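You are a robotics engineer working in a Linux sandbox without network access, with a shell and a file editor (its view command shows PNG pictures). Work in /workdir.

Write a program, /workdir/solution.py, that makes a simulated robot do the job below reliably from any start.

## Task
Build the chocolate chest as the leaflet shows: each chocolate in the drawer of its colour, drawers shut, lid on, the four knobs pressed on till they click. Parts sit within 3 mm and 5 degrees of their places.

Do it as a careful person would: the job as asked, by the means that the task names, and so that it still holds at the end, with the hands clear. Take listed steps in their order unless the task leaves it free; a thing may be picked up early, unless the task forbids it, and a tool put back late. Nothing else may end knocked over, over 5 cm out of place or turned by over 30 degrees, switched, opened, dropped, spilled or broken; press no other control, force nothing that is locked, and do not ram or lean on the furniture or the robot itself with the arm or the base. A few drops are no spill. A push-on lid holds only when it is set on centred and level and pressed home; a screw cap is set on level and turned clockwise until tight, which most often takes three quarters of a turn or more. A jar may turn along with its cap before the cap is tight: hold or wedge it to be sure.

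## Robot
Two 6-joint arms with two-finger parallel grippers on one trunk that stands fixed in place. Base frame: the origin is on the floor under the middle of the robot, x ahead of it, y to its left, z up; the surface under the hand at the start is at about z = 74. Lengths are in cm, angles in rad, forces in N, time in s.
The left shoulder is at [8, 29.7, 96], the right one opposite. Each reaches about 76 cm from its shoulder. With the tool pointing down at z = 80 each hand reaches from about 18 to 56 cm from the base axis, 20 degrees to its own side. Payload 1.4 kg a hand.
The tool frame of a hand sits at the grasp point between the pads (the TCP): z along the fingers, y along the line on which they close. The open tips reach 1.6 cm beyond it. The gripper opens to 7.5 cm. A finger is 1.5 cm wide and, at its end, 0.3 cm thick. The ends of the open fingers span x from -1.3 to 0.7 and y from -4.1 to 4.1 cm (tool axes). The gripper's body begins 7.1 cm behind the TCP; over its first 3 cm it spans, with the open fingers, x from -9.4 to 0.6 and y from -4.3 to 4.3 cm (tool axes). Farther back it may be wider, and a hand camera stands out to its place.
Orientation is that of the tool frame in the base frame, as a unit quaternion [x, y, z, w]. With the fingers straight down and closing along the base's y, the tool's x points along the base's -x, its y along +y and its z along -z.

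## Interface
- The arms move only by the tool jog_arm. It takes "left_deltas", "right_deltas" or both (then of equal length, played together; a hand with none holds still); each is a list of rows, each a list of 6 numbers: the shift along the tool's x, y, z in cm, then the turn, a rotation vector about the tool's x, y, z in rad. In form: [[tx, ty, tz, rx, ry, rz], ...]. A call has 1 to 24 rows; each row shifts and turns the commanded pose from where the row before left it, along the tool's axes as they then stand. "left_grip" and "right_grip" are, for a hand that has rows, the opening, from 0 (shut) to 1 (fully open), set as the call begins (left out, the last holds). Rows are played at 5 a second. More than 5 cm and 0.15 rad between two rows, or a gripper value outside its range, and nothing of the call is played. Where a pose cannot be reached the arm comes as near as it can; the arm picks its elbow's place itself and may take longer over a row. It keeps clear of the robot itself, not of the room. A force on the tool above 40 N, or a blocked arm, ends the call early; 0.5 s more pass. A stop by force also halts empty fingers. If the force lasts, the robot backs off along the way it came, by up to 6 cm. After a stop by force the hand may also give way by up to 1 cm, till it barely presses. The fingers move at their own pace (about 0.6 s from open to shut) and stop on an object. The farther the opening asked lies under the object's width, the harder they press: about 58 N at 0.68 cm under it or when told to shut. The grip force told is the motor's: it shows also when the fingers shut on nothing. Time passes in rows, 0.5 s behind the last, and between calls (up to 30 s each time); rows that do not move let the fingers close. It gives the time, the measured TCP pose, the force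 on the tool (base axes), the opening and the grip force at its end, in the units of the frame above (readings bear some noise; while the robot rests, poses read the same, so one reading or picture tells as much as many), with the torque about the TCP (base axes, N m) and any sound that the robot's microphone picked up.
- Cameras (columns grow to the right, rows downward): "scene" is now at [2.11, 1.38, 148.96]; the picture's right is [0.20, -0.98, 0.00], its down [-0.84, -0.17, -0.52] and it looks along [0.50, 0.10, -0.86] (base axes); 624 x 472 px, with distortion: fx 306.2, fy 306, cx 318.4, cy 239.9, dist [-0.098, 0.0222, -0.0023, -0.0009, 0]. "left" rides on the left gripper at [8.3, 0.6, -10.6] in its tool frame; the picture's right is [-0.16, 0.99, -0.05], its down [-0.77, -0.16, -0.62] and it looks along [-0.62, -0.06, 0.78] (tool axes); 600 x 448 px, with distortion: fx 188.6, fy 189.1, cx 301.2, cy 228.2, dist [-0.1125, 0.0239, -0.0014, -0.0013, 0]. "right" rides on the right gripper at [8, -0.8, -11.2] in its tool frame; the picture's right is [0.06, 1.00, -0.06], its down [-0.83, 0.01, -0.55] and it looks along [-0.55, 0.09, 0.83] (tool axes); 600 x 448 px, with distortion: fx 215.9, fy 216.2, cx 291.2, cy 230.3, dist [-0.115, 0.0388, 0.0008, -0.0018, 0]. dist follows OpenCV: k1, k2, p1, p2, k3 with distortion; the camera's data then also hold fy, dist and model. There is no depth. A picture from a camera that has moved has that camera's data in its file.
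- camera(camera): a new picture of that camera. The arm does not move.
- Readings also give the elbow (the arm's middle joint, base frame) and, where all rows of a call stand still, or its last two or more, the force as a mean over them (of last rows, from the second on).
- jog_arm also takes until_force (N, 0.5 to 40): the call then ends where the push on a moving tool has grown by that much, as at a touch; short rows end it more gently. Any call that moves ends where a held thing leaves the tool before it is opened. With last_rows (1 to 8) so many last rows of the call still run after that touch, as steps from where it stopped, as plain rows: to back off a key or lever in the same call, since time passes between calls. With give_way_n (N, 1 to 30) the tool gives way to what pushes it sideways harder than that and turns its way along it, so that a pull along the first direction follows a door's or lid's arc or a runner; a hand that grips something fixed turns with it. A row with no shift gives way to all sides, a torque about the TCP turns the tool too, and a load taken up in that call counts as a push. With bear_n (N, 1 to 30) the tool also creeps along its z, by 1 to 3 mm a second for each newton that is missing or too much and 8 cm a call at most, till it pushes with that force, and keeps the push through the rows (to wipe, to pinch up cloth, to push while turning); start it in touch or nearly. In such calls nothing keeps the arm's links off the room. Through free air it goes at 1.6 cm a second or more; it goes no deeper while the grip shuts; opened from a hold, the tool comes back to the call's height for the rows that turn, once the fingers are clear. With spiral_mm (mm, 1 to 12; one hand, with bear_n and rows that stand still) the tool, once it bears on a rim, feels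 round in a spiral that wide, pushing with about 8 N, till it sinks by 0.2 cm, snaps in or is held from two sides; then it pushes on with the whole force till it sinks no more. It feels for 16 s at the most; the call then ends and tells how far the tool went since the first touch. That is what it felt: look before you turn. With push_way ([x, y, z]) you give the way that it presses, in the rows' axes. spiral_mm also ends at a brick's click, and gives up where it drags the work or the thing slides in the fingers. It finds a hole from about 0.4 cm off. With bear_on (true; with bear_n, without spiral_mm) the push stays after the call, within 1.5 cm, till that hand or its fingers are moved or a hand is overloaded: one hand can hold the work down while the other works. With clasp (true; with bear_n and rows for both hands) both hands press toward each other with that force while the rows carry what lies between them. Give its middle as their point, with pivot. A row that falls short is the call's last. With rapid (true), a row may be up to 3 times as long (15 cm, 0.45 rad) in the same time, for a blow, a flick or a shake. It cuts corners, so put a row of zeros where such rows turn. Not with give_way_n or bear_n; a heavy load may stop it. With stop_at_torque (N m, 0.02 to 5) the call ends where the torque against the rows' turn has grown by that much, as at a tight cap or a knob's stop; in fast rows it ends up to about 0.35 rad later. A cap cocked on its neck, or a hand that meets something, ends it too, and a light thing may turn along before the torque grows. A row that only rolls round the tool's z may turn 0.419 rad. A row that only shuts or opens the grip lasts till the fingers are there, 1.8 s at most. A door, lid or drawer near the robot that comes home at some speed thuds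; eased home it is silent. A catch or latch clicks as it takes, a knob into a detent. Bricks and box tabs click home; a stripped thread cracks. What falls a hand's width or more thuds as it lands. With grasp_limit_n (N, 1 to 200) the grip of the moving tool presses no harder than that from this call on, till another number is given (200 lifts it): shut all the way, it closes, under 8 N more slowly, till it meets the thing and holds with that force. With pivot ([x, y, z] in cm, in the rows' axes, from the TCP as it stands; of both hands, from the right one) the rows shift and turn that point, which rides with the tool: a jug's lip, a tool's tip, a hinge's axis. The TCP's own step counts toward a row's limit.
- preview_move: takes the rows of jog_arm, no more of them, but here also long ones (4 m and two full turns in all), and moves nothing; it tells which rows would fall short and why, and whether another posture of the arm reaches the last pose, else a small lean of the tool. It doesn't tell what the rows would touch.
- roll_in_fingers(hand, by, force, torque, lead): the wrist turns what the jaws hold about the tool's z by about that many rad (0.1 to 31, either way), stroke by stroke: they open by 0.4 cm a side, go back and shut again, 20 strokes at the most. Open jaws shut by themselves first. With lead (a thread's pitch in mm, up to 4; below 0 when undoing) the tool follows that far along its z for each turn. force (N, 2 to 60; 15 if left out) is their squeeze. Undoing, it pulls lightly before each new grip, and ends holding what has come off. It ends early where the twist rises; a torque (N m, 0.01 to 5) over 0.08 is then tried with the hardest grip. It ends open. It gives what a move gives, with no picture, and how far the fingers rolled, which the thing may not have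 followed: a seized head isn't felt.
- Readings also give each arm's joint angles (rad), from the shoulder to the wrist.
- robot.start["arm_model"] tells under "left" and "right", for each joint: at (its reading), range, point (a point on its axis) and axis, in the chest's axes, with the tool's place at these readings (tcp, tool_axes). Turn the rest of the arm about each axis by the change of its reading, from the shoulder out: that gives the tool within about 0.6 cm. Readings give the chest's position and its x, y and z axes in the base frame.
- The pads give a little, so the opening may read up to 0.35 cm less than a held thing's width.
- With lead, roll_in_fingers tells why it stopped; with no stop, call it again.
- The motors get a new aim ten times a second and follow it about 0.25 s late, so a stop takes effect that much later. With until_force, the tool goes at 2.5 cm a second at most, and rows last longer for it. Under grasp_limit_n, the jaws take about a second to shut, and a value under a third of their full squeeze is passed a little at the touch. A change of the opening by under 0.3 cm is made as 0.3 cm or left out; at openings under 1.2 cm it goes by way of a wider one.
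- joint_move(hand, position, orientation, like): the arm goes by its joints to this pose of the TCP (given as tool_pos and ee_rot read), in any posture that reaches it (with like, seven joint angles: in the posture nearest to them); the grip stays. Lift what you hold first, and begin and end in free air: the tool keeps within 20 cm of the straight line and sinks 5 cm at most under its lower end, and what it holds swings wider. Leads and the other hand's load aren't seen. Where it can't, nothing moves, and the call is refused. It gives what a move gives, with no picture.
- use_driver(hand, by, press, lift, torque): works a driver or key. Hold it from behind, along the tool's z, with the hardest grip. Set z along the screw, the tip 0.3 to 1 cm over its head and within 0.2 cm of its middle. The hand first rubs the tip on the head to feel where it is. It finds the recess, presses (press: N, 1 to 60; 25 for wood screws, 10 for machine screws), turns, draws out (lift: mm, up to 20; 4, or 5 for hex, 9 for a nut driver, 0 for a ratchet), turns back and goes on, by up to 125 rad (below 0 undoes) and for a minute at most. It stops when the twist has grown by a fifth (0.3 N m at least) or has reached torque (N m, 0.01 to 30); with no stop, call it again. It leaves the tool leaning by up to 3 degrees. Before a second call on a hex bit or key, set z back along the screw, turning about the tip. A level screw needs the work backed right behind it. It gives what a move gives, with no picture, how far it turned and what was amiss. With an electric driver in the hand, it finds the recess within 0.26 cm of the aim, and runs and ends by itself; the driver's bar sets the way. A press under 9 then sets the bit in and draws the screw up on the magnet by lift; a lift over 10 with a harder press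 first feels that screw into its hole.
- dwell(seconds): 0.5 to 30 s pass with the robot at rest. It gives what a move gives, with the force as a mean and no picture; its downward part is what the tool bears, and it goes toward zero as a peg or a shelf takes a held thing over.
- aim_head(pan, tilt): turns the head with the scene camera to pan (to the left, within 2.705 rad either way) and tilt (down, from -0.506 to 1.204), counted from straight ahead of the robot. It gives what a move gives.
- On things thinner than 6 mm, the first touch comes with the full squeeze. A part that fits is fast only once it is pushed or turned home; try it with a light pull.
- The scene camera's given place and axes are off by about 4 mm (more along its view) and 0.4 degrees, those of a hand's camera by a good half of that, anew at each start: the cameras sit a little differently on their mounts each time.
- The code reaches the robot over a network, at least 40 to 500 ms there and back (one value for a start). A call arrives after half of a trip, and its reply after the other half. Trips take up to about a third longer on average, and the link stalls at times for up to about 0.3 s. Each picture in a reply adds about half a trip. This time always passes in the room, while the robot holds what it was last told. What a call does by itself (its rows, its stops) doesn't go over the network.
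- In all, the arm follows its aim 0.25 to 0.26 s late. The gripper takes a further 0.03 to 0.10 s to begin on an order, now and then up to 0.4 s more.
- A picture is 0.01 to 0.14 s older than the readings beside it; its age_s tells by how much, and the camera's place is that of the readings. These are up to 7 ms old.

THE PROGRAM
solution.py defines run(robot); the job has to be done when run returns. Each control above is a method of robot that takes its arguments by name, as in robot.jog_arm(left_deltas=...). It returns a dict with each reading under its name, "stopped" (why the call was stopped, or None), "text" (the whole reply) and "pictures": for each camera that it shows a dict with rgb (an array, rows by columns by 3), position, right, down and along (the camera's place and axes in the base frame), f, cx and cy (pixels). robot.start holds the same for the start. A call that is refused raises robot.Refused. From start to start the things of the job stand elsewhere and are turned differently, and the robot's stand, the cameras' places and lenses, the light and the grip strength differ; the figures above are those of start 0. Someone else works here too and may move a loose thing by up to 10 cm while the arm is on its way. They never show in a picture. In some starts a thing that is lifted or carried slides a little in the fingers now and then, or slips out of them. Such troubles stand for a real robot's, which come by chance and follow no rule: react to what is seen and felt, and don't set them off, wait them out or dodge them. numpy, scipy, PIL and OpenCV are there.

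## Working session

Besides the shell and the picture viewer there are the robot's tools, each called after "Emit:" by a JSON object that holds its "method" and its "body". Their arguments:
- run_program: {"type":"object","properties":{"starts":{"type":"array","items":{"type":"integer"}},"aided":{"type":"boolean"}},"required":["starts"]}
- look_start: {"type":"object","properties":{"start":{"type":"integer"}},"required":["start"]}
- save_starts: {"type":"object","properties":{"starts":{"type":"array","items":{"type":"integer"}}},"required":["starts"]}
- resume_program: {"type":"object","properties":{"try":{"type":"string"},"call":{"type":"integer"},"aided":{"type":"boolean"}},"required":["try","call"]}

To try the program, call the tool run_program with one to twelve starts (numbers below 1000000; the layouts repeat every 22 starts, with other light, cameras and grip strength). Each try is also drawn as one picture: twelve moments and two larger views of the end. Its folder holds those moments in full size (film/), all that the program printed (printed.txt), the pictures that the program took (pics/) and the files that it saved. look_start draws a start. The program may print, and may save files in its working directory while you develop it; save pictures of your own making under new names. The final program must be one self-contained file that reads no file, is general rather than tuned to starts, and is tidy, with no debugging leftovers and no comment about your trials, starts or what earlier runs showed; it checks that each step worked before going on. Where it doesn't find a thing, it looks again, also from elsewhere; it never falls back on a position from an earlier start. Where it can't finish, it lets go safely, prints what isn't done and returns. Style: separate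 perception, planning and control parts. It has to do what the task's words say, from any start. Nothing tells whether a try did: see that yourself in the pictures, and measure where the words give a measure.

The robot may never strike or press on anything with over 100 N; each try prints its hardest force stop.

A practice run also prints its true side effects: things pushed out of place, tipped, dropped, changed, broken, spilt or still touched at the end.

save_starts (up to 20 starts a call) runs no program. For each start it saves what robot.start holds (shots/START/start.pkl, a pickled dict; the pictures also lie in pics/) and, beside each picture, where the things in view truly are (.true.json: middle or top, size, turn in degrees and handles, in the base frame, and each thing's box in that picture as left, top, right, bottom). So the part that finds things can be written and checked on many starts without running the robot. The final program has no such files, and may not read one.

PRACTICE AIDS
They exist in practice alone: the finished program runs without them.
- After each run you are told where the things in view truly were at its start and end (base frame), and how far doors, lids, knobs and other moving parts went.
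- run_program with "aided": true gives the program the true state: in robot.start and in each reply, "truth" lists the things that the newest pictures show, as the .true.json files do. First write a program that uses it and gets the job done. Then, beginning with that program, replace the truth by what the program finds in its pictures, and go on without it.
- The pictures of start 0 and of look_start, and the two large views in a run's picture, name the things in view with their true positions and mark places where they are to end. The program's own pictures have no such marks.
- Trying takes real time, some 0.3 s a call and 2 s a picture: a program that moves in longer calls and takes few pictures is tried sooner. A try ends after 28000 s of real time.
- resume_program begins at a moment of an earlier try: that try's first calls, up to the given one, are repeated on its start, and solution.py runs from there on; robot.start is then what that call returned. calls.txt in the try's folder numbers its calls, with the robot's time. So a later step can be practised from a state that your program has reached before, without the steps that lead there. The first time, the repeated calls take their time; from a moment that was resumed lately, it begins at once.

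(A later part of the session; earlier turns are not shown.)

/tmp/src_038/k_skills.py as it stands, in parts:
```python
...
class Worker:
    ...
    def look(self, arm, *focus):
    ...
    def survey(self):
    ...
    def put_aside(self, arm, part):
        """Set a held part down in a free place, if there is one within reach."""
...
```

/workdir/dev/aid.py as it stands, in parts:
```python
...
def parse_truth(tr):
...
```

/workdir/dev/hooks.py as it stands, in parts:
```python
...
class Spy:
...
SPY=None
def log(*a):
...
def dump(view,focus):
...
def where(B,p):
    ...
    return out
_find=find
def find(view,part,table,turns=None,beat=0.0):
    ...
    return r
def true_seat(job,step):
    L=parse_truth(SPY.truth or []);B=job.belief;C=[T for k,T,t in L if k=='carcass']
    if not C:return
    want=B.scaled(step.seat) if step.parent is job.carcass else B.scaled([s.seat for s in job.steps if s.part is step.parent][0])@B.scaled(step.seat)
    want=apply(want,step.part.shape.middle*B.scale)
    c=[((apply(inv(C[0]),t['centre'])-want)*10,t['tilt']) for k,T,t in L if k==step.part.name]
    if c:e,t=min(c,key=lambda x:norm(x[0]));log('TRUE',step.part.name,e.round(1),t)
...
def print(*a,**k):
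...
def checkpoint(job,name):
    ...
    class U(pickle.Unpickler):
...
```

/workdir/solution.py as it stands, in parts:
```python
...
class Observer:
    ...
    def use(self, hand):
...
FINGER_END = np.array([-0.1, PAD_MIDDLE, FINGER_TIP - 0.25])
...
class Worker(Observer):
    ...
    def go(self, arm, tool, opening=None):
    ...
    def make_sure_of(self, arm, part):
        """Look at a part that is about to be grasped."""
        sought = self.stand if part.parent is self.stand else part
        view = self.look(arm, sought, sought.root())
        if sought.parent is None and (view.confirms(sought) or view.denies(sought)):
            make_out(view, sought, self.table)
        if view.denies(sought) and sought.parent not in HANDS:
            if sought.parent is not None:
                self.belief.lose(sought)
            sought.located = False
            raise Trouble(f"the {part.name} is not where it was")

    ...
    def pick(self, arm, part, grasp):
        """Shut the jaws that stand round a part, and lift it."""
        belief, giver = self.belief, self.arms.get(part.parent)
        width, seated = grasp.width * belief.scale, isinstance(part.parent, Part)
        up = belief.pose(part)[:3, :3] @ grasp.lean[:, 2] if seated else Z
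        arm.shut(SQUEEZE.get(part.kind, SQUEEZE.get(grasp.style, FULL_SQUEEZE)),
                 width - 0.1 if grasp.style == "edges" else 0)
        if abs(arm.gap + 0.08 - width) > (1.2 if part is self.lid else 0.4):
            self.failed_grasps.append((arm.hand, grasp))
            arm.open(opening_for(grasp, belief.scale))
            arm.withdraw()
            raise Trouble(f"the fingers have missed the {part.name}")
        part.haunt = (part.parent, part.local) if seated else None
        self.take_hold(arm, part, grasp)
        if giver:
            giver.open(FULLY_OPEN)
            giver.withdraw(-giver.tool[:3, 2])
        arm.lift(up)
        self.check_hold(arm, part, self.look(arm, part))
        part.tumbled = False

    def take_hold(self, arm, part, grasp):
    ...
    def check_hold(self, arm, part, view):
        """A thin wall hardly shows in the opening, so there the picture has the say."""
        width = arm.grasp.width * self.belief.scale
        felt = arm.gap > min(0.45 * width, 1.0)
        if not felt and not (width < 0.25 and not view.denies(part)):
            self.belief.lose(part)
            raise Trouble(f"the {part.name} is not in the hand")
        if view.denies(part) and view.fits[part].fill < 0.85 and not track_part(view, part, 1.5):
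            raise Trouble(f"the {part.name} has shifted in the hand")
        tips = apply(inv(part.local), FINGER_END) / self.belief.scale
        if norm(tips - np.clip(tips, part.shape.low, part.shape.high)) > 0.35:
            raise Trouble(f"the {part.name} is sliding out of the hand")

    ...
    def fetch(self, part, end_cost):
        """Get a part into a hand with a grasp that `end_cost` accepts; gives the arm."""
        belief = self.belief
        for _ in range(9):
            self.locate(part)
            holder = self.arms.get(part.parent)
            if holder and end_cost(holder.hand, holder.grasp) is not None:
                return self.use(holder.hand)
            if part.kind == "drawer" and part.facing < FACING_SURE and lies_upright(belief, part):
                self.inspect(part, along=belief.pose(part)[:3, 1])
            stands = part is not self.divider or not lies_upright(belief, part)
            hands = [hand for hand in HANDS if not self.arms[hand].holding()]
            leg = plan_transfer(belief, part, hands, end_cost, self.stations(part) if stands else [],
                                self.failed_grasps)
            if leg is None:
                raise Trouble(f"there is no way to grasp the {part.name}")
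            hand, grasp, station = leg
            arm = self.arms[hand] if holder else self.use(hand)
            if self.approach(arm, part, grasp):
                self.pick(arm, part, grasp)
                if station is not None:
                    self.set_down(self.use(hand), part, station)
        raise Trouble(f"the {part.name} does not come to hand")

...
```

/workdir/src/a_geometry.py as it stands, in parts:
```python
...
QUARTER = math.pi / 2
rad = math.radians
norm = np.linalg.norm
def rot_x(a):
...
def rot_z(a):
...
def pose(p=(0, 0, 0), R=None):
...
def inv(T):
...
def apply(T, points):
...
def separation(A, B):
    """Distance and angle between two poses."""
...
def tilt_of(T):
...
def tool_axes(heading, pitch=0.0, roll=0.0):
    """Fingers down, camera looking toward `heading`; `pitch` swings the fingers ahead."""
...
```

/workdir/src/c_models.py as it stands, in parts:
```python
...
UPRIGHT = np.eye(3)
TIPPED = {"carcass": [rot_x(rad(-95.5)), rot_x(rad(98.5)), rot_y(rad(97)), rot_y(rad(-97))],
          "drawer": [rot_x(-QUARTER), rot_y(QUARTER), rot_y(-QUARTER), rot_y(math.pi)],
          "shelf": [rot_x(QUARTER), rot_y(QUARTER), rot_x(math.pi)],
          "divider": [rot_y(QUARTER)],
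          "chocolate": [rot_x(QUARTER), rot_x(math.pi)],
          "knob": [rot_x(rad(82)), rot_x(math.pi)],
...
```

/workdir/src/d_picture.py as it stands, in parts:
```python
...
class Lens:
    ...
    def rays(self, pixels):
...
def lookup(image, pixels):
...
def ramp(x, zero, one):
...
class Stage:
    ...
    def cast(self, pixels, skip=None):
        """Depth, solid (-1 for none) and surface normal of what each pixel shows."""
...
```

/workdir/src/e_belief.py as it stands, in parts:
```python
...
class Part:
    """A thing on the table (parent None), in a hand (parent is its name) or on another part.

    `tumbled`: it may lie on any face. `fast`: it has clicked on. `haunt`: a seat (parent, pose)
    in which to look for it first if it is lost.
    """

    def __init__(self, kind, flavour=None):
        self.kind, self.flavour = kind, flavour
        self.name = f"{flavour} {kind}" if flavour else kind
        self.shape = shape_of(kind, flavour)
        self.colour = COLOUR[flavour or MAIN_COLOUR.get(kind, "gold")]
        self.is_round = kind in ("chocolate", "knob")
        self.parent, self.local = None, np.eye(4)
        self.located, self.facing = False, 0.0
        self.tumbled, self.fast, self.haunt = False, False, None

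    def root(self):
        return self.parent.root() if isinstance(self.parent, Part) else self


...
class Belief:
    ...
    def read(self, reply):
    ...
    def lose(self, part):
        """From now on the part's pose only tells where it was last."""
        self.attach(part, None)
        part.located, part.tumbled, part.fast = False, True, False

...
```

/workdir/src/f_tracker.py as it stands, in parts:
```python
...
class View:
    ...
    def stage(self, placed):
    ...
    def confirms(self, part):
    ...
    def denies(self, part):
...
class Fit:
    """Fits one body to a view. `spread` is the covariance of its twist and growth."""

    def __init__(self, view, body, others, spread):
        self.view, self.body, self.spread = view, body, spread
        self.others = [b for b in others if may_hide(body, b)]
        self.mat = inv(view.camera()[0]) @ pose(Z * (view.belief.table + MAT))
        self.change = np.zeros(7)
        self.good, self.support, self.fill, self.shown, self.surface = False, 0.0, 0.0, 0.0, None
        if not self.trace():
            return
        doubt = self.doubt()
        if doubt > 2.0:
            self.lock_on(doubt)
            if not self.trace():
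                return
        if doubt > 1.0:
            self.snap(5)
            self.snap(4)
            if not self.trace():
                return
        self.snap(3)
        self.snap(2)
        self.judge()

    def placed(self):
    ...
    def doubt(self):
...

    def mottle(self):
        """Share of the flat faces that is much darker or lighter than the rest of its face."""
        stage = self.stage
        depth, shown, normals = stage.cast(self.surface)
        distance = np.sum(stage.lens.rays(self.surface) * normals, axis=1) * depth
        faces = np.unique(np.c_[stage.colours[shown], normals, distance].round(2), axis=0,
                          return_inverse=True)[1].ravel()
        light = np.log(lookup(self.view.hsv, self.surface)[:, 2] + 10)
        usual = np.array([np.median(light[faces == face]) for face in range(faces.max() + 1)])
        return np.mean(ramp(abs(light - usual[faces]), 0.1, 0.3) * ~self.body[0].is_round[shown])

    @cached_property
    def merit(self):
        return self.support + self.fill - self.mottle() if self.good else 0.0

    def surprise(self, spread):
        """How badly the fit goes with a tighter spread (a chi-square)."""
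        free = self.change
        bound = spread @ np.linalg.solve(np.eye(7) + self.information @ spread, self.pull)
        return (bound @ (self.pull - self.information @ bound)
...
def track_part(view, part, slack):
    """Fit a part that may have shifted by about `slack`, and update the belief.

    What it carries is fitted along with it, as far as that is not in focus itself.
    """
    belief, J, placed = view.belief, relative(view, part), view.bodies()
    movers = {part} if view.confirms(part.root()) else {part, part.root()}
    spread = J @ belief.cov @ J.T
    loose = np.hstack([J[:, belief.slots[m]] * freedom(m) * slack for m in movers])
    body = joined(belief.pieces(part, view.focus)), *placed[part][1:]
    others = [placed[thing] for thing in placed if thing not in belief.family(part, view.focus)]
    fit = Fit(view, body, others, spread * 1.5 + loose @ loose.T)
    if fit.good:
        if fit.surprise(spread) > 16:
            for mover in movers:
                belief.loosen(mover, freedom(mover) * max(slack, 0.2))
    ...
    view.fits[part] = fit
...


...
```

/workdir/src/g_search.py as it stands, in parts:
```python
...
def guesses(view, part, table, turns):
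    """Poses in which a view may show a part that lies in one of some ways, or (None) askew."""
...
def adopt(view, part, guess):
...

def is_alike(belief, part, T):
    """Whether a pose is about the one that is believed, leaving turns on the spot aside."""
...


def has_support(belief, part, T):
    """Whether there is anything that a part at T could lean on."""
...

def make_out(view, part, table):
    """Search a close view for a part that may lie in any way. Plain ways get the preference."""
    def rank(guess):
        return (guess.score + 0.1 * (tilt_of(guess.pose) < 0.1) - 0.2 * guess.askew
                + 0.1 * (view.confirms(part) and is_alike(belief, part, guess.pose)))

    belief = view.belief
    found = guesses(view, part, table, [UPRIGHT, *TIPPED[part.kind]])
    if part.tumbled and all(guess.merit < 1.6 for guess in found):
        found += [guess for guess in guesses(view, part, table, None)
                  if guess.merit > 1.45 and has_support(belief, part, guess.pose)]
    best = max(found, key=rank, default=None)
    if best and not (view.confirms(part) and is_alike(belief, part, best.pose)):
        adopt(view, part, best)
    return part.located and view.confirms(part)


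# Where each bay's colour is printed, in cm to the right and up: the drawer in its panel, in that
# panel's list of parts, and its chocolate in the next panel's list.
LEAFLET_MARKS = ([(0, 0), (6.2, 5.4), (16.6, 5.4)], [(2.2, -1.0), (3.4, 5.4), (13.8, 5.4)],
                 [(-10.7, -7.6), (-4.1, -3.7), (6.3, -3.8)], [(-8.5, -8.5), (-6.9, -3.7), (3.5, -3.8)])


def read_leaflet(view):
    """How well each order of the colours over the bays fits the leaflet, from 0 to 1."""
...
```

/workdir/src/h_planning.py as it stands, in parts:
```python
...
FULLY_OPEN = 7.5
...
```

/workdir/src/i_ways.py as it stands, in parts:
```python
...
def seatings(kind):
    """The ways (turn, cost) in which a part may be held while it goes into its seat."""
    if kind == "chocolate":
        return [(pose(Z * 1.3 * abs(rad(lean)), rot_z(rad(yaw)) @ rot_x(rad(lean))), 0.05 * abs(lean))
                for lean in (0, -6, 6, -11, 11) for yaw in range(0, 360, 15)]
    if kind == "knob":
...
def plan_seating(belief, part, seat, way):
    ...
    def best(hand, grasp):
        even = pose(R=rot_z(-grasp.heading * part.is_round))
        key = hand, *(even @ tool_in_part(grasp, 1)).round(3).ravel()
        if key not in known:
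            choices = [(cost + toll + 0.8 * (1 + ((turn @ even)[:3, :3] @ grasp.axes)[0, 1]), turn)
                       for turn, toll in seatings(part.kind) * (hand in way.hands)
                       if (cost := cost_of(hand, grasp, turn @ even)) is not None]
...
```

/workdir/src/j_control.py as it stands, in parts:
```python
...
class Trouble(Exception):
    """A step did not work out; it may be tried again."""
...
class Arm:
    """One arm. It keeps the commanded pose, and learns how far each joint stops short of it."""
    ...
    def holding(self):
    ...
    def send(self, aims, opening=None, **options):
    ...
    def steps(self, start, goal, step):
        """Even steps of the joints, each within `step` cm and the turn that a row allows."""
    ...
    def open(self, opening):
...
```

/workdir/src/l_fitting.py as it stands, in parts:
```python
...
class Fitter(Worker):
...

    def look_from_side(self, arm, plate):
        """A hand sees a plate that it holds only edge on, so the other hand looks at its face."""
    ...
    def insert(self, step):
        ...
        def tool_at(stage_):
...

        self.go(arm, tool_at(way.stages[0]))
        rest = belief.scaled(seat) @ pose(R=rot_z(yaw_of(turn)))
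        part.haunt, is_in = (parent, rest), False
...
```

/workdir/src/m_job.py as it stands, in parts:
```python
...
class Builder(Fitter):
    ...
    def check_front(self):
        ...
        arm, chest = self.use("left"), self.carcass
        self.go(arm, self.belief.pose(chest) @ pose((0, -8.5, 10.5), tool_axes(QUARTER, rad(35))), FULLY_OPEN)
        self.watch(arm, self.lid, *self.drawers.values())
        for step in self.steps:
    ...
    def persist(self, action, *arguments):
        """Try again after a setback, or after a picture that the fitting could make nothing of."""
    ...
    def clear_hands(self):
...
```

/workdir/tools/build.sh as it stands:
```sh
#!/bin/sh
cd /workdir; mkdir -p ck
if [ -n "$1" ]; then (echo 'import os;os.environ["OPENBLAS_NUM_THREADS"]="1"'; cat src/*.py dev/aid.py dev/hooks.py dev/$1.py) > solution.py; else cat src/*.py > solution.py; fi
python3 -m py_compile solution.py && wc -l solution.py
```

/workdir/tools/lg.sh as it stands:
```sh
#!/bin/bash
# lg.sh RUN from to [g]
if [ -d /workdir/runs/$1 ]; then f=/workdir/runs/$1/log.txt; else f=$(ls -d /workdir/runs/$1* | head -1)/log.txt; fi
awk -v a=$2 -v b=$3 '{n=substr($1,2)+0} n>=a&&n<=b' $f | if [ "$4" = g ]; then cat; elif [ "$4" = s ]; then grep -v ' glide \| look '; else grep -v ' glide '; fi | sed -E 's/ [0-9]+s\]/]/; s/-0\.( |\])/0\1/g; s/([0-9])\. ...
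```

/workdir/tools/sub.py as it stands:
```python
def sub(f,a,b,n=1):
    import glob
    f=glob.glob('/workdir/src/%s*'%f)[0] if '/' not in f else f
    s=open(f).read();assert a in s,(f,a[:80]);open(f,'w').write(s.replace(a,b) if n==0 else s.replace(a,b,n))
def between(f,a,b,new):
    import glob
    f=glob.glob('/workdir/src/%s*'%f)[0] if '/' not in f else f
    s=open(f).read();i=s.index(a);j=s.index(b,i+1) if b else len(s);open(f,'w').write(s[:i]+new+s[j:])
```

```bash
cd /workdir && cat > /tmp/e.py <<'EOF'
exec(open('/workdir/tools/sub.py').read())
sub('f_','''    """Fits one body to a view. `spread` is the covariance of its twist and growth."""

    def __init__(self, view, body, others, spread):''','''    """Fits one body to a view. `spread` is the covariance of its twist and growth."""

    def __init__(self, view, body, others, spread, search=True):''')
sub('f_','doubt = self.doubt()\n','doubt = self.doubt() * search\n')
between('f_','    def mottle(self):','    @cached_property','''    def mottle(self):
        """Share of the flat outer faces that is much darker or lighter than the rest of its face."""
        stage, (shape, T, scale) = self.stage, self.placed()
        depth, shown, normals = stage.cast(self.surface)
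        points = stage.lens.rays(self.surface) * depth[:, None] - apply(T, shape.middle * scale)
        height = np.sum(points * normals, axis=1)
        faces = np.unique(np.c_[stage.colours[shown], normals, height].round(2), axis=0,
                          return_inverse=True)[1].ravel()
        light = np.log(lookup(self.view.hsv, self.surface)[:, 2] + 10)
        usual = np.array([np.median(light[faces == face]) for face in range(faces.max() + 1)])
        odd = ramp(abs(light - usual[faces]), 0.1, 0.3)
        return np.mean(odd * (height > 0) * ~shape.is_round[shown])

''')
sub('f_','fit = Fit(view, body, others, spread * 1.5 + loose @ loose.T)','fit = Fit(view, body, others, spread * 1.5 + loose @ loose.T, slack > 0)')
between('g_','def is_alike(','def has_support','''def is_alike(part, T, U):
    """Whether two poses of a part are about the same, as far as its outline tells."""
    _, along, up = np.sum(T[:3, :3] * U[:3, :3], axis=0)
    return (norm(apply(T, part.shape.middle) - apply(U, part.shape.middle)) < 1.2
            and (abs(up) if part.kind == "divider" else up) > 0.92
            and (part.is_round or abs(along) > 0.95))


''')
between('g_','def make_out(','# Where each bay','''def make_out(view, part, table):
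    """Search a close view for a part that may lie in any way.

    Plain ways get the preference, and so do those that the last views have shown, too.
    """
    def rank(guess):
        earlier = [max([1.3] + [old.score for old in olds if is_alike(part, old.pose, guess.pose)])
                   for olds in part.glimpses]
        plain = (0.1 if part.tumbled else 0.3) * (tilt_of(guess.pose) < 0.1) - 0.2 * guess.askew
        return np.mean([guess.score, *earlier]) + plain

    belief = view.belief
    found = guesses(view, part, table, [UPRIGHT, *TIPPED[part.kind]])
    if part.tumbled and all(guess.merit < 1.6 for guess in found):
        found += [guess for guess in guesses(view, part, table, None)
                  if guess.merit > 1.45 and has_support(belief, part, guess.pose)]
    if found:
        best, part.glimpses = max(found, key=rank), [found, *part.glimpses[:2]]
        if not (part.located and view.confirms(part) and is_alike(part, belief.pose(part), best.pose)):
            adopt(view, part, best)
    return part.located and view.confirms(part)


''')
sub('e_','''    in which to look for it first if it is lost.
''','''    in which to look for it first if it is lost. `glimpses`: how it seemed to lie in the last views.
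''')
sub('e_','self.tumbled, self.fast, self.haunt = False, False, None','self.tumbled, self.fast, self.haunt, self.glimpses = False, False, None, []')
sub('e_','part.located, part.tumbled, part.fast = False, True, False','part.located, part.tumbled, part.fast, part.glimpses = False, True, False, []')
sub('k_','''        if sought.parent is None and (view.confirms(sought) or view.denies(sought)):
            make_out(view, sought, self.table)''','''        if sought.parent is None and (view.confirms(sought) or view.denies(sought)):
            if sought.tumbled or view.fits[sought].merit < 1.35:
                make_out(view, sought, self.table)''')
sub('k_','''            if sought.parent is not None:
                self.belief.lose(sought)
            sought.located = False
''','''            self.belief.lose(sought)
''')
sub('k_','        part.tumbled = False\n','        part.tumbled, part.glimpses = False, []\n')
# fitting grasps
sub('i_','''        even = pose(R=rot_z(-grasp.heading * part.is_round))
''','''        if hand not in way.hands or grasp.style in ("wall", "ends", "edges"):
            return None, None
        even = pose(R=rot_z(-grasp.heading * part.is_round))
''')
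sub('i_','seatings(part.kind) * (hand in way.hands)','seatings(part.kind)')
sub('i_','''        return [(pose(Z * 1.3 * abs(rad(lean)), rot_z(rad(yaw)) @ rot_x(rad(lean))), 0.05 * abs(lean))
                for lean in (0, -6, 6, -11, 11) for yaw in range(0, 360, 15)]''','''        return [(pose(Z * 1.3 * rad(lean), rot_z(rad(yaw)) @ rot_x(side * rad(lean))), cost)
                for lean, cost in ((0, 0.0), (6, 0.3), (11, 0.55), (16, 2.5))
                for side in (1, -1)[:1 + bool(lean)] for yaw in range(0, 360, 15)]''')
sub('l_','''        self.go(arm, tool_at(way.stages[0]))
''','''        self.go_to_chest(arm, tool_at(way.stages[0]))
''')
sub('l_','''    def look_from_side(''','''    def go_to_chest(self, arm, tool, opening=None):
        """Travel to the chest, and make sure that nobody has moved it meanwhile."""
        chest, before = self.carcass, self.belief.pose(self.carcass)
        self.go(arm, tool, opening)
        view = self.look(arm, chest, *filter(None, [arm.holding()]))
        if (view.denies(chest) and not track_part(view, chest, 2.0)
                or separation(before, self.belief.pose(chest))[0] > 1.5):
            self.survey()
            raise Trouble("the chest has been moved")

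    def look_from_side(''')
sub('m_','''        self.go(arm, self.belief.pose(chest) @ pose((0, -8.5, 10.5), tool_axes(QUARTER, rad(35))), FULLY_OPEN)
''','''        lookout = pose((0, -8.5, 10.5), tool_axes(QUARTER, rad(35)))
        self.go_to_chest(arm, self.belief.pose(chest) @ lookout, FULLY_OPEN)
''')
between('dev/hooks.py','_find=find','def true_seat','''_mo=make_out
def make_out(view,part,table):
    t=time.process_time();r=_mo(view,part,table);seen={}
    for g in sorted(part.glimpses[0] if part.glimpses else [],key=lambda g:-g.score):seen.setdefault('askew' if g.askew else '%d%d%d'%tuple(g.pose[2,:3].round()),round(float(g.score),2))
    m=apply(view.belief.pose(part),part.shape.middle);tr=sorted([(round(float(norm(m-t['centre'])),1),t['yaw'],t['tilt']) for k,T,t in parse_truth(SPY.truth or []) if k==part.name])[:1]
    log('FIND',part.name,r,*([view.fits[part].merit,where(view.belief,part)] if r else []),*['%s:%s'%x for x in seen.items()],'%.0fs'%(time.process_time()-t),'true',*tr)
    dump(view,[part])
    return r
''')
EOF
python3 /tmp/e.py && python3 /tmp/t.py; python3 - <<'EOF'
import json,glob,collections
c=collections.Counter()
for f in glob.glob('/workdir/shots/*/pics/*.true.json'):
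    t=json.load(open(f));t=t.get('things',t) if isinstance(t,dict) else t
    for x in t:c[x['name'].split()[-1],x.get('tilt')]+=1
print(c,len(glob.glob('/workdir/shots/*')))
EOF
```

```text
040_start12 349 green chocolate 0.2s [0. 0. 1. 0.] 2.45 2.00 | [ 0.   0.  -1.   2.1] 2.45 2.00 | [0.  1.  0.  1.2] 2.45 2.00
    True [56.31 -4.2   0.  ] [0. 0. 1.] 2.0
040_start12 352 green chocolate 0.2s [0. 0. 1. 0.] 2.35 1.95 | [0.  1.  0.  1.2] 2.33 1.94 | [ 0.   0.  -1.   2.1] 2.29 1.88
    True [56.3  -4.18  0.  ] [0. 0. 1.] 1.9879302620887755
040_start8 209 red drawer 1.1s [0. 0. 1. 0.] 2.08 1.67 | [-0.   0.  -1.   3.1] 1.76 1.34 | [ 0.  -1.   0.   3.1] 1.44 1.08 | [-1.   0.   0.   2.5] 1.18 0.83 | [1.  0.  0.  2.5] 1.06 0.72
    True [62.2  27.28  0.  ] [0. 0. 1.] 1.5857182728086565
040_start11 274 blue drawer 1.7s [0. 0. 1. 0.] 2.21 1.80 | [-0.   0.  -1.   3.4] 1.87 1.58 | [1.  0.  0.  2.8] 1.30 0.99 | [-1.   0.   0.   2.8] 1.29 0.98
    True [39.95  8.93  0.  ] [0. 0. 1.] 1.7447502658655654
040_start11 277 blue drawer 1.5s [0. 0. 1. 0.] 2.15 1.76 | [-0.   0.  -1.   3.4] 1.59 1.19 | [1.  0.  0.  2.8] 1.16 0.84 | [-1.   0.   0.   2.8] 0.96 0.64
    True [39.93  8.96  0.  ] [0. 0. 1.] 1.7519608981594872
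040_start11 280 blue drawer 1.3s [0. 0. 1. 0.] 2.03 1.67 | [-0.   0.  -1.   3.4] 2.00 1.63
    True [39.97  8.92  0.  ] [0. 0. 1.] 1.6555540403078872
040_start11 300 blue drawer 1.1s [ 0.  -1.   0.   3.5] 2.31 1.86 | [-1.   0.   0.   2.8] 1.79 1.44 | [1.  0.  0.  2.8] 1.74 1.36 | [-0.   0.  -1.   3.4] 1.52 1.14 | [0. 0. 1. 0.] 1.50 1.21
    True [31.07 18.54  3.51] [ 0. -1.  0.] 1.8103701449840903
040_start11 306 blue drawer 1.2s [ 0.  -1.   0.   3.5] 2.32 1.88 | [1.  0.  0.  2.8] 1.67 1.29 | [-1.   0.   0.   2.8] 1.67 1.28 | [-0.   0.  -1.   3.4] 1.53 1.11
    True [31.09 18.47  3.51] [ 0. -1.  0.] 1.8822602182626724
040_start11 310 blue drawer 1.9s [ 0.  -1.   0.   3.5] 2.26 1.82 | [-0.   0.  -1.   3.4] 1.83 1.45 | [0. 0. 1. 0.] 1.74 1.37
    True [31.09 18.52  3.51] [ 0. -1.  0.] 1.7898828761052277
040_start10 173 divider 0.5s [-1.   0.   0.   0.9] 2.30 1.92
    True [44.23  7.48  0.94] [-1.  0.  0.] 1.940448697656393
040_start10 176 divider 0.7s [-1.   0.   0.   0.9] 2.29 1.94
    True [42.18  4.56  0.94] [-1.  0.  0.] 1.9613308667466438
040_start4 825 knob 0.2s [0.  1.  0.1 0.8] 2.35 1.92 | [0. 0. 1. 0.] 2.09 1.68 | [ 0.   0.  -1.   1.9] 2.00 1.60
    True [ 23.93 -10.61   0.76] [0.   0.99 0.14] 1.9362318559568754
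040_start4 828 knob 0.3s [0.  1.  0.1 0.8] 2.37 1.96 | [ 0.   0.  -1.   1.9] 2.12 1.70 | [0. 0. 1. 0.] 1.88 1.48
    True [ 23.87 -10.48   0.76] [0.   0.99 0.14] 1.92
040_start4 833 knob 0.2s [0.  1.  0.1 0.8] 2.33 1.91 | [0. 0. 1. 0.] 1.91 1.50 | [ 0.   0.  -1.   1.9] 1.86 1.46
    True [ 23.94 -10.49   0.76] [0.   0.99 0.14] 1.592861865487015
040_start4 678 knob 0.3s [0. 0. 1. 0.] 2.44 2.00 | [ 0.   0.  -1.   1.9] 2.44 2.00 | [0.  1.  0.1 0.8] 1.90 1.50
    True [33.69 33.98  0.  ] [0. 0. 1.] 2.0
040_start4 681 knob 0.4s [0. 0. 1. 0.] 2.42 1.99 | [0.  1.  0.1 0.8] 2.27 1.85 | [ 0.   0.  -1.   1.9] 2.01 1.61
    True [33.67 33.97  0.  ] [0. 0. 1.] 2.0
Counter({('drawer', 90): 576, ('knob', 0): 573, ('chocolate', 0): 567, ('carcass', 0): 144, ('insert', 0): 144, ('lid', 0): 144, ('divider', 0): 141, ('slice', 0): 3}) 48
```

```bash
cd /workdir && cat > /tmp/e.py <<'EOF'
exec(open('/workdir/tools/sub.py').read())
sub('k_','''        tips = apply(inv(part.local), FINGER_END)''','''        if part.kind == "drawer" and part.local[1, :3] @ arm.grasp.axes[:, 1] < 0:
            raise Trouble(f"the {part.name} is the wrong way round")
        tips = apply(inv(part.local), FINGER_END)''')
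sub('k_','''                return self.use(holder.hand)
''','''                return self.use(holder.hand)
            if holder and part is not self.divider:
                self.put_aside(holder)
                continue
''')
sub('k_','''            if leg is None:
''','''            if leg is None:
                if part.parent is None:
                    belief.lose(part)
''')
EOF
python3 /tmp/e.py; cat > dev/x11.py <<'EOF'
KINDS=('drawer','chocolate','shelf','lid','knob')
_gtc=Fitter.go_to_chest;DROPPED=set()
def go_to_chest(s,arm,tool,opening=None):
    p=arm.holding()
    if p and p.kind in KINDS and p not in DROPPED:
        DROPPED.add(p);rng=np.random.default_rng(int(SPY.clock*100));sweep=Arm.sweep
        def sw(a,postures,opening=None,step=3.2):
            aims=[]
            for q in postures:aims+=a.steps(aims[-1] if aims else a.aim,q,step)
            n=max(1,int(rng.uniform(.1,.95)*len(aims)));a.send(aims[:n]);a.send((aims[n:]+aims[-1:])[:1],max(a.gap,0)+1.3)
            log('DROP',p.name,where(s.belief,p));s.belief.lose(p);raise Trouble('dropped '+p.name)
        Arm.sweep=sw
        try:s.go(arm,tool,opening)
        finally:Arm.sweep=sweep
    return _gtc(s,arm,tool,opening)
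Fitter.go_to_chest=go_to_chest
def experiment(job,name):
    if name is None:
        job.persist(job.prepare);log(job.belief.scale,job.belief.table);checkpoint(job,'-1')
    try:
        for n,step in list(enumerate(job.steps))[int(name)+1 if name else 0:]:
            try:job.persist(job.fit,step)
            except Trouble:
                if not step.part.is_round:raise
                print('SKIP',step.part.name);job.clear_hands();step.part.tumbled=False
            checkpoint(job,str(n))
        job.persist(job.check_front);[true_seat(job,s) for s in job.steps];print('DONE')
    except Trouble as t:print(t)
    job.clear_hands()
TRIES=4
_print=(lambda f:lambda *a,**k:f(*a,**k) if 'file' in k or str(a[0]).startswith(('cpu','Trace')) else None)(_print)
EOF
tools/build.sh x11; python3 tools/lint.py | grep -v 'unused local'
```

```text
3014 solution.py
unused globals ['PALETTE', 'grid', 'overlay', 'truth_scale']
unused methods ['persistent_id', 'persistent_load'] unused attrs []
unknown attrs ['play']
long lines 79 276
```

Emit:
{"method": "run_program", "body": {"starts": [14,15,16,17], "aided": true}}

```text
start 14: the program ran to its end; ended at 1906 s after 678 calls; force stops 0; side effects: none; picture: runs/041_start14/film.png
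truly, at the start (base frame, cm): chest carcass middle [54.8, 22.9, 77.7], turned 16.0 degrees; gold divider middle [44.8, 54.7, 75.7], turned 12.0 degrees; white shelf insert middle [24.2, 45.3, 75.2], turned -124.0 degrees; gold bow lid middle [58.7, -18.1, 74.9], turned -5.0 degrees; green paper drawer middle [51.5, 46.0, 75.0], turned -70.0 degrees; green foil chocolate middle [46.8, -2.6, 74.5], turned -80.0 degrees; purple paper drawer middle [53.1, 34.2, 75.0], turned -59.0 degrees; purple foil chocolate middle [40.1, -8.3, 74.5], turned -45.0 degrees; red paper drawer middle [37.6, 43.4, 75.0], turned -49.0 degrees; red foil chocolate middle [59.2, 12.5, 74.5], turned -108.0 degrees; blue paper drawer middle [37.3, 28.0, 75.0], turned -107.0 degrees; blue foil chocolate middle [36.9, 7.9, 74.5], turned 144.0 degrees; gold drawer knob middle [41.0, 17.3, 74.3], turned -147.0 degrees; gold drawer knob middle [42.7, 10.3, 74.3], turned 68.0 degrees; gold drawer knob middle [62.6, -1.5, 74.3], turned 152.0 degrees; gold drawer knob middle [64.2, 4.0, 74.3], turned -159.0 degrees
truly, at the end (base frame, cm): chest carcass middle [41.1, -5.1, 77.7], turned -130.0 degrees; white shelf insert middle [41.0, -0.9, 82.2], turned 66.0 degrees; gold bow lid middle [58.7, -18.1, 74.9], turned -5.0 degrees; green paper drawer middle [42.6, -2.5, 75.8], turned -131.0 degrees; purple paper drawer middle [38.9, -7.2, 75.8], turned -131.0 degrees; purple foil chocolate middle [39.1, -7.4, 75.6], turned -133.0 degrees; red paper drawer middle [37.6, 43.4, 75.0], turned -49.0 degrees; red foil chocolate middle [59.2, 12.5, 74.5], turned -108.0 degrees; blue paper drawer middle [37.3, 28.0, 75.0], turned -107.0 degrees; blue foil chocolate middle [24.1, 24.1, 74.5], turned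 176.0 degrees; gold drawer knob middle [41.0, 17.3, 74.3], turned -147.0 degrees; gold drawer knob middle [42.7, 10.3, 74.3], turned 68.0 degrees; gold drawer knob middle [62.6, -1.5, 74.3], turned 152.0 degrees; gold drawer knob middle [64.2, 4.0, 74.3], turned -159.0 degrees
cpu 772 calls 678

start 15: the program ran to its end; ended at 1179 s after 686 calls; force stops 0; side effects: blue drawer is still touched; picture: runs/041_start15/film.png
truly, at the start (base frame, cm): chest carcass middle [44.9, 6.1, 78.5], turned 135.0 degrees; gold divider middle [66.3, 35.9, 76.4], turned -15.0 degrees; white shelf insert middle [39.0, 29.5, 76.0], turned -161.0 degrees; gold bow lid middle [36.7, -31.0, 75.7], turned 134.0 degrees; green paper drawer middle [48.7, 18.8, 75.7], turned 72.0 degrees; green foil chocolate middle [64.4, -2.6, 75.3], turned 23.0 degrees; purple paper drawer middle [59.3, 11.3, 75.7], turned -98.0 degrees; purple foil chocolate middle [46.7, -16.2, 75.3], turned -10.0 degrees; red paper drawer middle [52.4, 26.6, 75.7], turned 77.0 degrees; red foil chocolate middle [38.8, -22.9, 75.3], turned 109.0 degrees; blue paper drawer middle [60.8, 25.2, 75.7], turned -115.0 degrees; blue foil chocolate middle [43.6, -22.3, 75.3], turned -178.0 degrees; gold drawer knob middle [37.2, -4.6, 75.1], turned -76.0 degrees; gold drawer knob middle [44.6, -7.9, 75.1], turned 42.0 degrees; gold drawer knob middle [60.4, 1.3, 75.1], turned -138.0 degrees; gold drawer knob middle [56.7, -7.7, 75.1], turned 18.0 degrees
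truly, at the end (base frame, cm): chest carcass middle [43.3, -0.2, 78.5], turned -132.0 degrees; gold divider middle [43.5, -0.4, 76.6], turned -132.0 degrees; white shelf insert middle [43.5, -0.4, 80.1], turned -132.0 degrees; gold bow lid middle [36.7, -31.0, 75.7], turned 134.0 degrees; green paper drawer middle [45.2, 2.2, 76.5], turned -131.0 degrees; green foil chocolate middle [45.4, 2.1, 76.3], turned -46.0 degrees; purple paper drawer middle [41.2, -2.4, 76.5], turned -132.0 degrees; red paper drawer middle [52.4, 26.7, 75.7], turned 78.0 degrees; red foil chocolate middle [38.8, -22.9, 75.3], turned 109.0 degrees; blue paper drawer middle [16.7, -38.0, 113.2], turned 56.0 degrees; blue foil chocolate middle [43.6, -22.3, 75.3], turned -178.0 degrees; gold drawer knob middle [31.4, 18.0, 75.1], turned -46.0 degrees; gold drawer knob middle [29.1, -10.3, 75.1], turned 41.0 degrees; gold drawer knob middle [60.4, 1.3, 75.1], turned -138.0 degrees; gold drawer knob middle [56.7, -7.7, 75.1], turned 18.0 degrees
cpu 174 calls 686

start 16: the program ran to its end; ended at 3378 s after 1953 calls; force stops 0; side effects: none; picture: runs/041_start16/film.png
truly, at the start (base frame, cm): chest carcass middle [59.5, -4.2, 78.9], turned 121.0 degrees; gold divider middle [57.9, 37.5, 76.8], turned -1.0 degrees; white shelf insert middle [30.0, -32.6, 76.3], turned -98.0 degrees; gold bow lid middle [37.5, 35.8, 76.0], turned -153.0 degrees; blue paper drawer middle [46.6, 24.0, 76.1], turned -77.0 degrees; blue foil chocolate middle [33.5, 8.9, 75.6], turned -146.0 degrees; green paper drawer middle [59.8, 18.4, 76.1], turned -85.0 degrees; green foil chocolate middle [51.4, -22.3, 75.6], turned -55.0 degrees; purple paper drawer middle [65.6,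 9.8, 76.1], turned -99.0 degrees; purple foil chocolate middle [47.8, -10.1, 75.6], turned -148.0 degrees; red paper drawer middle [44.4, 9.7, 76.1], turned -95.0 degrees; red foil chocolate middle [40.6, 1.7, 75.6], turned 81.0 degrees; gold drawer knob middle [42.2, -30.8, 75.4], turned 98.0 degrees; gold drawer knob middle [52.5, -18.3, 75.4], turned -129.0 degrees; gold drawer knob middle [40.4, 15.4, 75.4], turned 177.0 degrees; gold drawer knob middle [63.0, -22.3, 75.4], turned -25.0 degrees
truly, at the end (base frame, cm): chest carcass middle [41.5, -3.8, 78.9], turned -129.0 degrees; gold divider middle [41.7, -4.0, 77.0], turned -129.0 degrees; white shelf insert middle [41.7, -4.0, 80.7], turned -129.0 degrees; gold bow lid middle [41.7, -3.9, 84.2], turned -130.0 degrees; blue paper drawer middle [43.4, -1.3, 76.9], turned -129.0 degrees; green paper drawer middle [39.4, -6.2, 76.9], turned -129.0 degrees; green foil chocolate middle [39.1, -6.2, 77.0], turned 93.0 degrees; purple paper drawer middle [43.1, -1.1, 80.7], turned -130.0 degrees; purple foil chocolate middle [43.3, -1.1, 80.6], turned -87.0 degrees; red paper drawer middle [39.3, -5.9, 80.8], turned -130.0 degrees; red foil chocolate middle [39.4, -6.0, 80.9], turned 51.0 degrees; gold drawer knob middle [40.3, 1.3, 76.9], turned 51.0 degrees; gold drawer knob middle [31.9, 19.7, 75.3], turned -125.0 degrees; gold drawer knob middle [29.6, 15.1, 75.4], turned 15.0 degrees; gold drawer knob middle [36.1, 2.1, 75.3], turned 53.0 degrees
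cpu 495 calls 1953

start 17: the program ran to its end; ended at 1269 s after 855 calls; force stops 0; side effects: red sweet is still touched; picture: runs/041_start17/film.png
truly, at the start (base frame, cm): chest carcass middle [41.7, 21.4, 77.2], turned -100.0 degrees; gold divider middle [53.8, 59.6, 75.2], turned 5.0 degrees; white shelf insert middle [28.5, 60.0, 74.8], turned 145.0 degrees; gold bow lid middle [46.2, -4.3, 74.5], turned -53.0 degrees; green paper drawer middle [54.5, 40.3, 74.5], turned -107.0 degrees; green foil chocolate middle [42.4, 7.9, 74.1], turned 39.0 degrees; blue paper drawer middle [44.3, 41.9, 74.5], turned -122.0 degrees; blue foil chocolate middle [57.9, 12.0, 74.1], turned 99.0 degrees; purple paper drawer middle [52.0, 50.3, 74.5], turned -66.0 degrees; purple foil chocolate middle [53.0, 13.5, 74.1], turned -36.0 degrees; red paper drawer middle [42.2, 50.5, 74.5], turned -60.0 degrees; red foil chocolate middle [61.8, 15.8, 74.1], turned 51.0 degrees; gold drawer knob middle [58.7, 6.7, 73.9], turned 140.0 degrees; gold drawer knob middle [61.8, 26.5, 73.9], turned -156.0 degrees; gold drawer knob middle [60.7, 22.1, 73.9], turned 38.0 degrees; gold drawer knob middle [56.2, 33.2, 73.9], turned 172.0 degrees
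truly, at the end (base frame, cm): chest carcass middle [42.6, -2.6, 77.2], turned -123.0 degrees; white shelf insert middle [42.8, -2.8, 78.7], turned 57.0 degrees; gold bow lid middle [55.9, -9.8, 74.7], turned -100.0 degrees; green paper drawer middle [44.0, -0.2, 75.3], turned -123.0 degrees; blue paper drawer middle [40.6, -4.9, 75.3], turned -123.0 degrees; purple paper drawer middle [44.0, -0.2, 78.8], turned -123.0 degrees; purple foil chocolate middle [35.0, 12.4, 74.1], turned -31.0 degrees; red paper drawer middle [40.3, -4.7, 78.8], turned -123.0 degrees; red foil chocolate middle [18.4, 39.4, 113.7], turned 82.0 degrees; gold drawer knob middle [58.7, 6.7, 73.9], turned 140.0 degrees; gold drawer knob middle [61.8, 26.5, 73.9], turned -156.0 degrees; gold drawer knob middle [60.7, 22.1, 73.9], turned 38.0 degrees; gold drawer knob middle [57.3, 33.9, 73.9], turned 168.0 degrees
cpu 141 calls 855
```

```bash
cd /workdir; cat > tools/dr.sh <<'EOF'
#!/bin/bash
# dr.sh RUN from to : drops and what followed
tools/lg.sh $1 ${2:-0} ${3:-99999} s | grep -v 'STEER\|CLASP\|LOOKAT\|INSERTED\|SHUT\|CHECKPOINT\|dropped\|\] gap\|TRUE\|LEAFLET\|RELAX\|TEXT heard' | sed -E 's/wall \[[^]]*\] //; s/PRINT Setback: //; s/ the / /g'| cut -c1-${4:-150}
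EOF
chmod +x tools/dr.sh; tools/dr.sh 041_start14
```

```text
[8] SURVEY missing ['blue choc'] off []
[42] 0.95 73.48
[43] PICK green choc right round [0 0 1.55] 42 0 at [46.6 -2.8 0] 2 up [0 0 1]
[53] SETDOWN green choc [32 18] 30 [0 0 1]
[64] PICK purple choc right round [0 0 1.55] 10 0 at [40 -8.5 0] -1 up [0 0 1]
[73] SETDOWN purple choc [26 12] 30 [0 0 1]
[86] PICK carcass left 42 0 at [54.7 22.6 0] 16 up [0 0 1]
[98] SETDOWN carcass [36 -4] -60 [0 0 1]
[112] PICK carcass right 15 0 at [36 -4 0] -60 up [0 0 1]
[122] SETDOWN carcass [40 -4] -135 [0 0 1]
[136] PICK divider left faces [0 -1.2 2.7] 20 0 at [44.8 54.6 0.7] 11 up [0 0 1]
[194] PICK purple drawer left sides [0 -2.8 1.7] 36 0 at [53.3 34 0] -59 up [0 0 1]
[208] DROP purple drawer [49.1 18.2 9.7] -87 up [0 0 1]
[211] SURVEY missing ['purple drawer', 'blue choc'] off []
[212] SURVEY missing ['purple drawer', 'blue choc'] off []
[215] FIND purple drawer True 1.46 [50.5 21.6 0] 94 up [0 0 1] 00-1:1.79 001:1.76 0-10:1.59 100:1.4 -100:1.22 6s true (0.4, -85.0, 90)
[218] FIND purple drawer True 1.52 [50.5 21.6 0] 94 up [0 0 1] 001:1.68 00-1:1.59 0-10:1.18 6s true (0.4, -85.0, 90)
[221] PICK purple drawer left sides [0 -2.8 1.7] 42 0 at [50.5 21.6 0] -85 up [0 0 1]
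[223] FIND purple drawer True 1.49 [50.5 21.5 0] -85 up [0 0 1] 001:1.84 00-1:1.83 6s true (0.3, -85.0, 90)
[225] FIND purple drawer True 1.49 [50.5 21.5 0] -85 up [0 0 1] 00-1:1.89 001:1.86 4s true (0.3, -85.0, 90)
[264] PICK green drawer left sides [0 -2.8 1.7] 36 0 at [51.6 45.8 0] -70 up [0 0 1]
[278] DROP green drawer [44.6 12.6 9.9] -117 up [0 0 1]
[281] SURVEY missing ['green drawer'] off []
[282] SURVEY missing ['green drawer'] off []
[285] FIND green drawer True 1.78 [46.2 15.2 0] 67 up [0 0 1] 001:2.18 00-1:1.78 100:1.39 -100:1.36 1s true (0.6, -112.0, 90)
[288] FIND green drawer True 1.64 [46.2 15.2 0] -112 up [0 0 1] 001:2.0 00-1:1.57 1s true (0.3, -112.0, 90)
[290] PICK blue choc right round [0 0 1.55] 42 0 at [36.8 7.8 0] -1 up [0 0 1]
[304] SETDOWN blue choc [24 24] 30 [0 0 1]
[319] PICK green drawer left sides [0 -2.8 1.7] 42 0 at [46.2 15.2 0] -112 up [0 0 1]
[322] FIND green drawer True 1.56 [46.2 15.2 0] -112 up [0 0 1] 001:1.89 00-1:1.81 6s true (0.3, -112.0, 90)
[324] FIND green drawer True 1.44 [46.2 15.2 0] -112 up [0 0 1] 00-1:1.93 001:1.82 4s true (0.3, -112.0, 90)
[360] PICK purple choc right round [0 0 1.55] 10 0 at [26.1 12 0] 29 up [0 0 1]
[374] DROP purple choc [36.4 -3.3 5] 4 up [0 -0.1 1]
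[379] SURVEY missing ['purple choc'] off []
[380] SURVEY missing ['purple choc'] off []
[384] FIND purple choc True 1.87 [34.8 -0.3 0] 0 up [0 0 1] 00-1:2.36 001:2.3 010:2.12 0s true (0.4, -34.0, 0)
[389] FIND purple choc True 1.93 [34.9 -0.3 0] 0 up [0 0 1] 001:2.35 010:2.21 00-1:2.19 0s true (0.3, -34.0, 0)
[389] PICK purple choc right round [0 0 1.55] 10 0 at [34.9 -0.3 0] 0 up [0 0 1]
[392] FIND purple choc True 1.94 [34.9 -0.3 0] -1 up [0 0 1] 00-1:2.35 001:2.34 010:2.18 0s true (0.3, -34.0, 0)
[394] FIND purple choc True 1.96 [34.9 -0.3 0] -1 up [0 0 1] 00-1:2.38 001:2.33 010:2.32 0s true (0.3, -34.0, 0)
[425] PICK green choc left round [0 0 1.55] 10 0 at [32.1 18.1 0] 30 up [0 0 1]
[438] DROP green choc [35.9 14.2 10.8] 9 up [0 0 1]
[441] SURVEY missing ['green choc'] off []
[442] SURVEY missing ['green choc'] off []
[445] FIND green choc True 1.71 [34.8 15.7 0] 0 up [0 0 1] 001:2.23 010:2.19 00-1:2.17 0s true (0.2, -68.0, 0)
[448] FIND green choc True 1.94 [34.8 15.7 0] 0 up [0 0 1] 001:2.42 00-1:2.42 010:2.32 0s true (0.2, -68.0, 0)
[448] PICK green choc left round [0 0 1.55] 10 0 at [34.8 15.7 0] 0 up [0 0 1]
[451] FIND green choc True 1.71 [34.8 15.7 0] 0 up [0 0 1] 010:2.23 00-1:2.15 001:2.08 0s true (0.2, -68.0, 0)
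[453] FIND green choc True 1.75 [34.8 15.7 0] 0 up [0 0 1] 010:2.18 00-1:2.14 001:2.13 0s true (0.2, -68.0, 0)
[484] PICK shelf left middle [0 -1.2 2.4] -25 0 at [24.2 45.1 0] 55 up [0 0 1]
[499] SETDOWN shelf [52 24] -30 [0 0 1]
[511] PICK shelf left middle [0 1.2 2.4] 30 0 at [52.1 23.9 0] -30 up [0 0 1]
[526] DROP shelf [41 -2 12.6] -122 up [0 -0.2 1]
[530] SURVEY missing ['carcass', 'shelf'] off []
[531] SURVEY missing ['carcass', 'shelf'] off []
[534] FIND shelf True 1.11 [42.3 0.9 3.6] 63 up [0 0 -1] 00-1:1.41 6s true (7.3, 66.0, 35)
[537] FIND shelf False 00-1:1.41 6s true (7.3, 66.0, 35)
[541] FIND shelf False 00-1:1.41 0s true (7.3, 66.0, 35)
[544] FIND shelf True 1.21 [42.5 0.5 3.6] 61 up [0 0 -1] 00-1:1.5 -100:1.47 6s true (7.3, 66.0, 35)
[547] FIND shelf True 1.3 [42.3 0.7 3.6] 63 up [0 0 -1] 00-1:1.5 -100:1.47 6s true (7.3, 66.0, 35)
[551] SURVEY missing ['carcass'] off ['shelf 7.2 2']
[554] FIND carcass False 28s true (0.6, -130.0, 0)
[560] FIND carcass False 36s true (0.6, -130.0, 0)
[563] FIND carcass False 24s true (0.6, -130.0, 0)
[566] FIND carcass False 40s true (0.6, -130.0, 0)
[569] FIND carcass False 26s true (0.6, -130.0, 0)
[572] FIND carcass False 27s true (0.6, -130.0, 0)
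[575] FIND carcass False 16s true (0.6, -130.0, 0)
[581] FIND carcass False 10s true (0.6, -130.0, 0)
[584] FIND carcass False 21s true (0.6, -130.0, 0)
[584] carcass is not to be seen.
[587] SURVEY missing ['carcass'] off ['shelf 7.2 2']
[588] SURVEY missing ['carcass'] off ['shelf 7.2 2']
[591] FIND carcass False 18s true (0.6, -130.0, 0)
[597] FIND carcass False 33s true (0.6, -130.0, 0)
[600] FIND carcass False 23s true (0.6, -130.0, 0)
[606] FIND carcass False 22s true (0.6, -130.0, 0)
[612] FIND carcass False 28s true (0.6, -130.0, 0)
[615] FIND carcass False 25s true (0.6, -130.0, 0)
[618] FIND carcass False 26s true (0.6, -130.0, 0)
[621] FIND carcass False 15s true (0.6, -130.0, 0)
[627] FIND carcass False 9s true (0.6, -130.0, 0)
[630] FIND carcass False 26s true (0.6, -130.0, 0)
[630] carcass is not to be seen.
[633] SURVEY missing ['carcass'] off ['shelf 7.2 2']
[634] SURVEY missing ['carcass'] off ['shelf 7.2 2']
[637] FIND carcass False 26s true (0.6, -130.0, 0)
[643] FIND carcass False 22s true (0.6, -130.0, 0)
[646] FIND carcass False 24s true (0.6, -130.0, 0)
[652] FIND carcass False 22s true (0.6, -130.0, 0)
[658] FIND carcass False 27s true (0.6, -130.0, 0)
[661] FIND carcass False 20s true (0.6, -130.0, 0)
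[664] FIND carcass False 25s true (0.6, -130.0, 0)
[667] FIND carcass False 15s true (0.6, -130.0, 0)
[673] FIND carcass False 9s true (0.6, -130.0, 0)
[676] FIND carcass False 25s true (0.6, -130.0, 0)
[676] carcass is not to be seen.
[676] PRINT too many setbacks in one step
```

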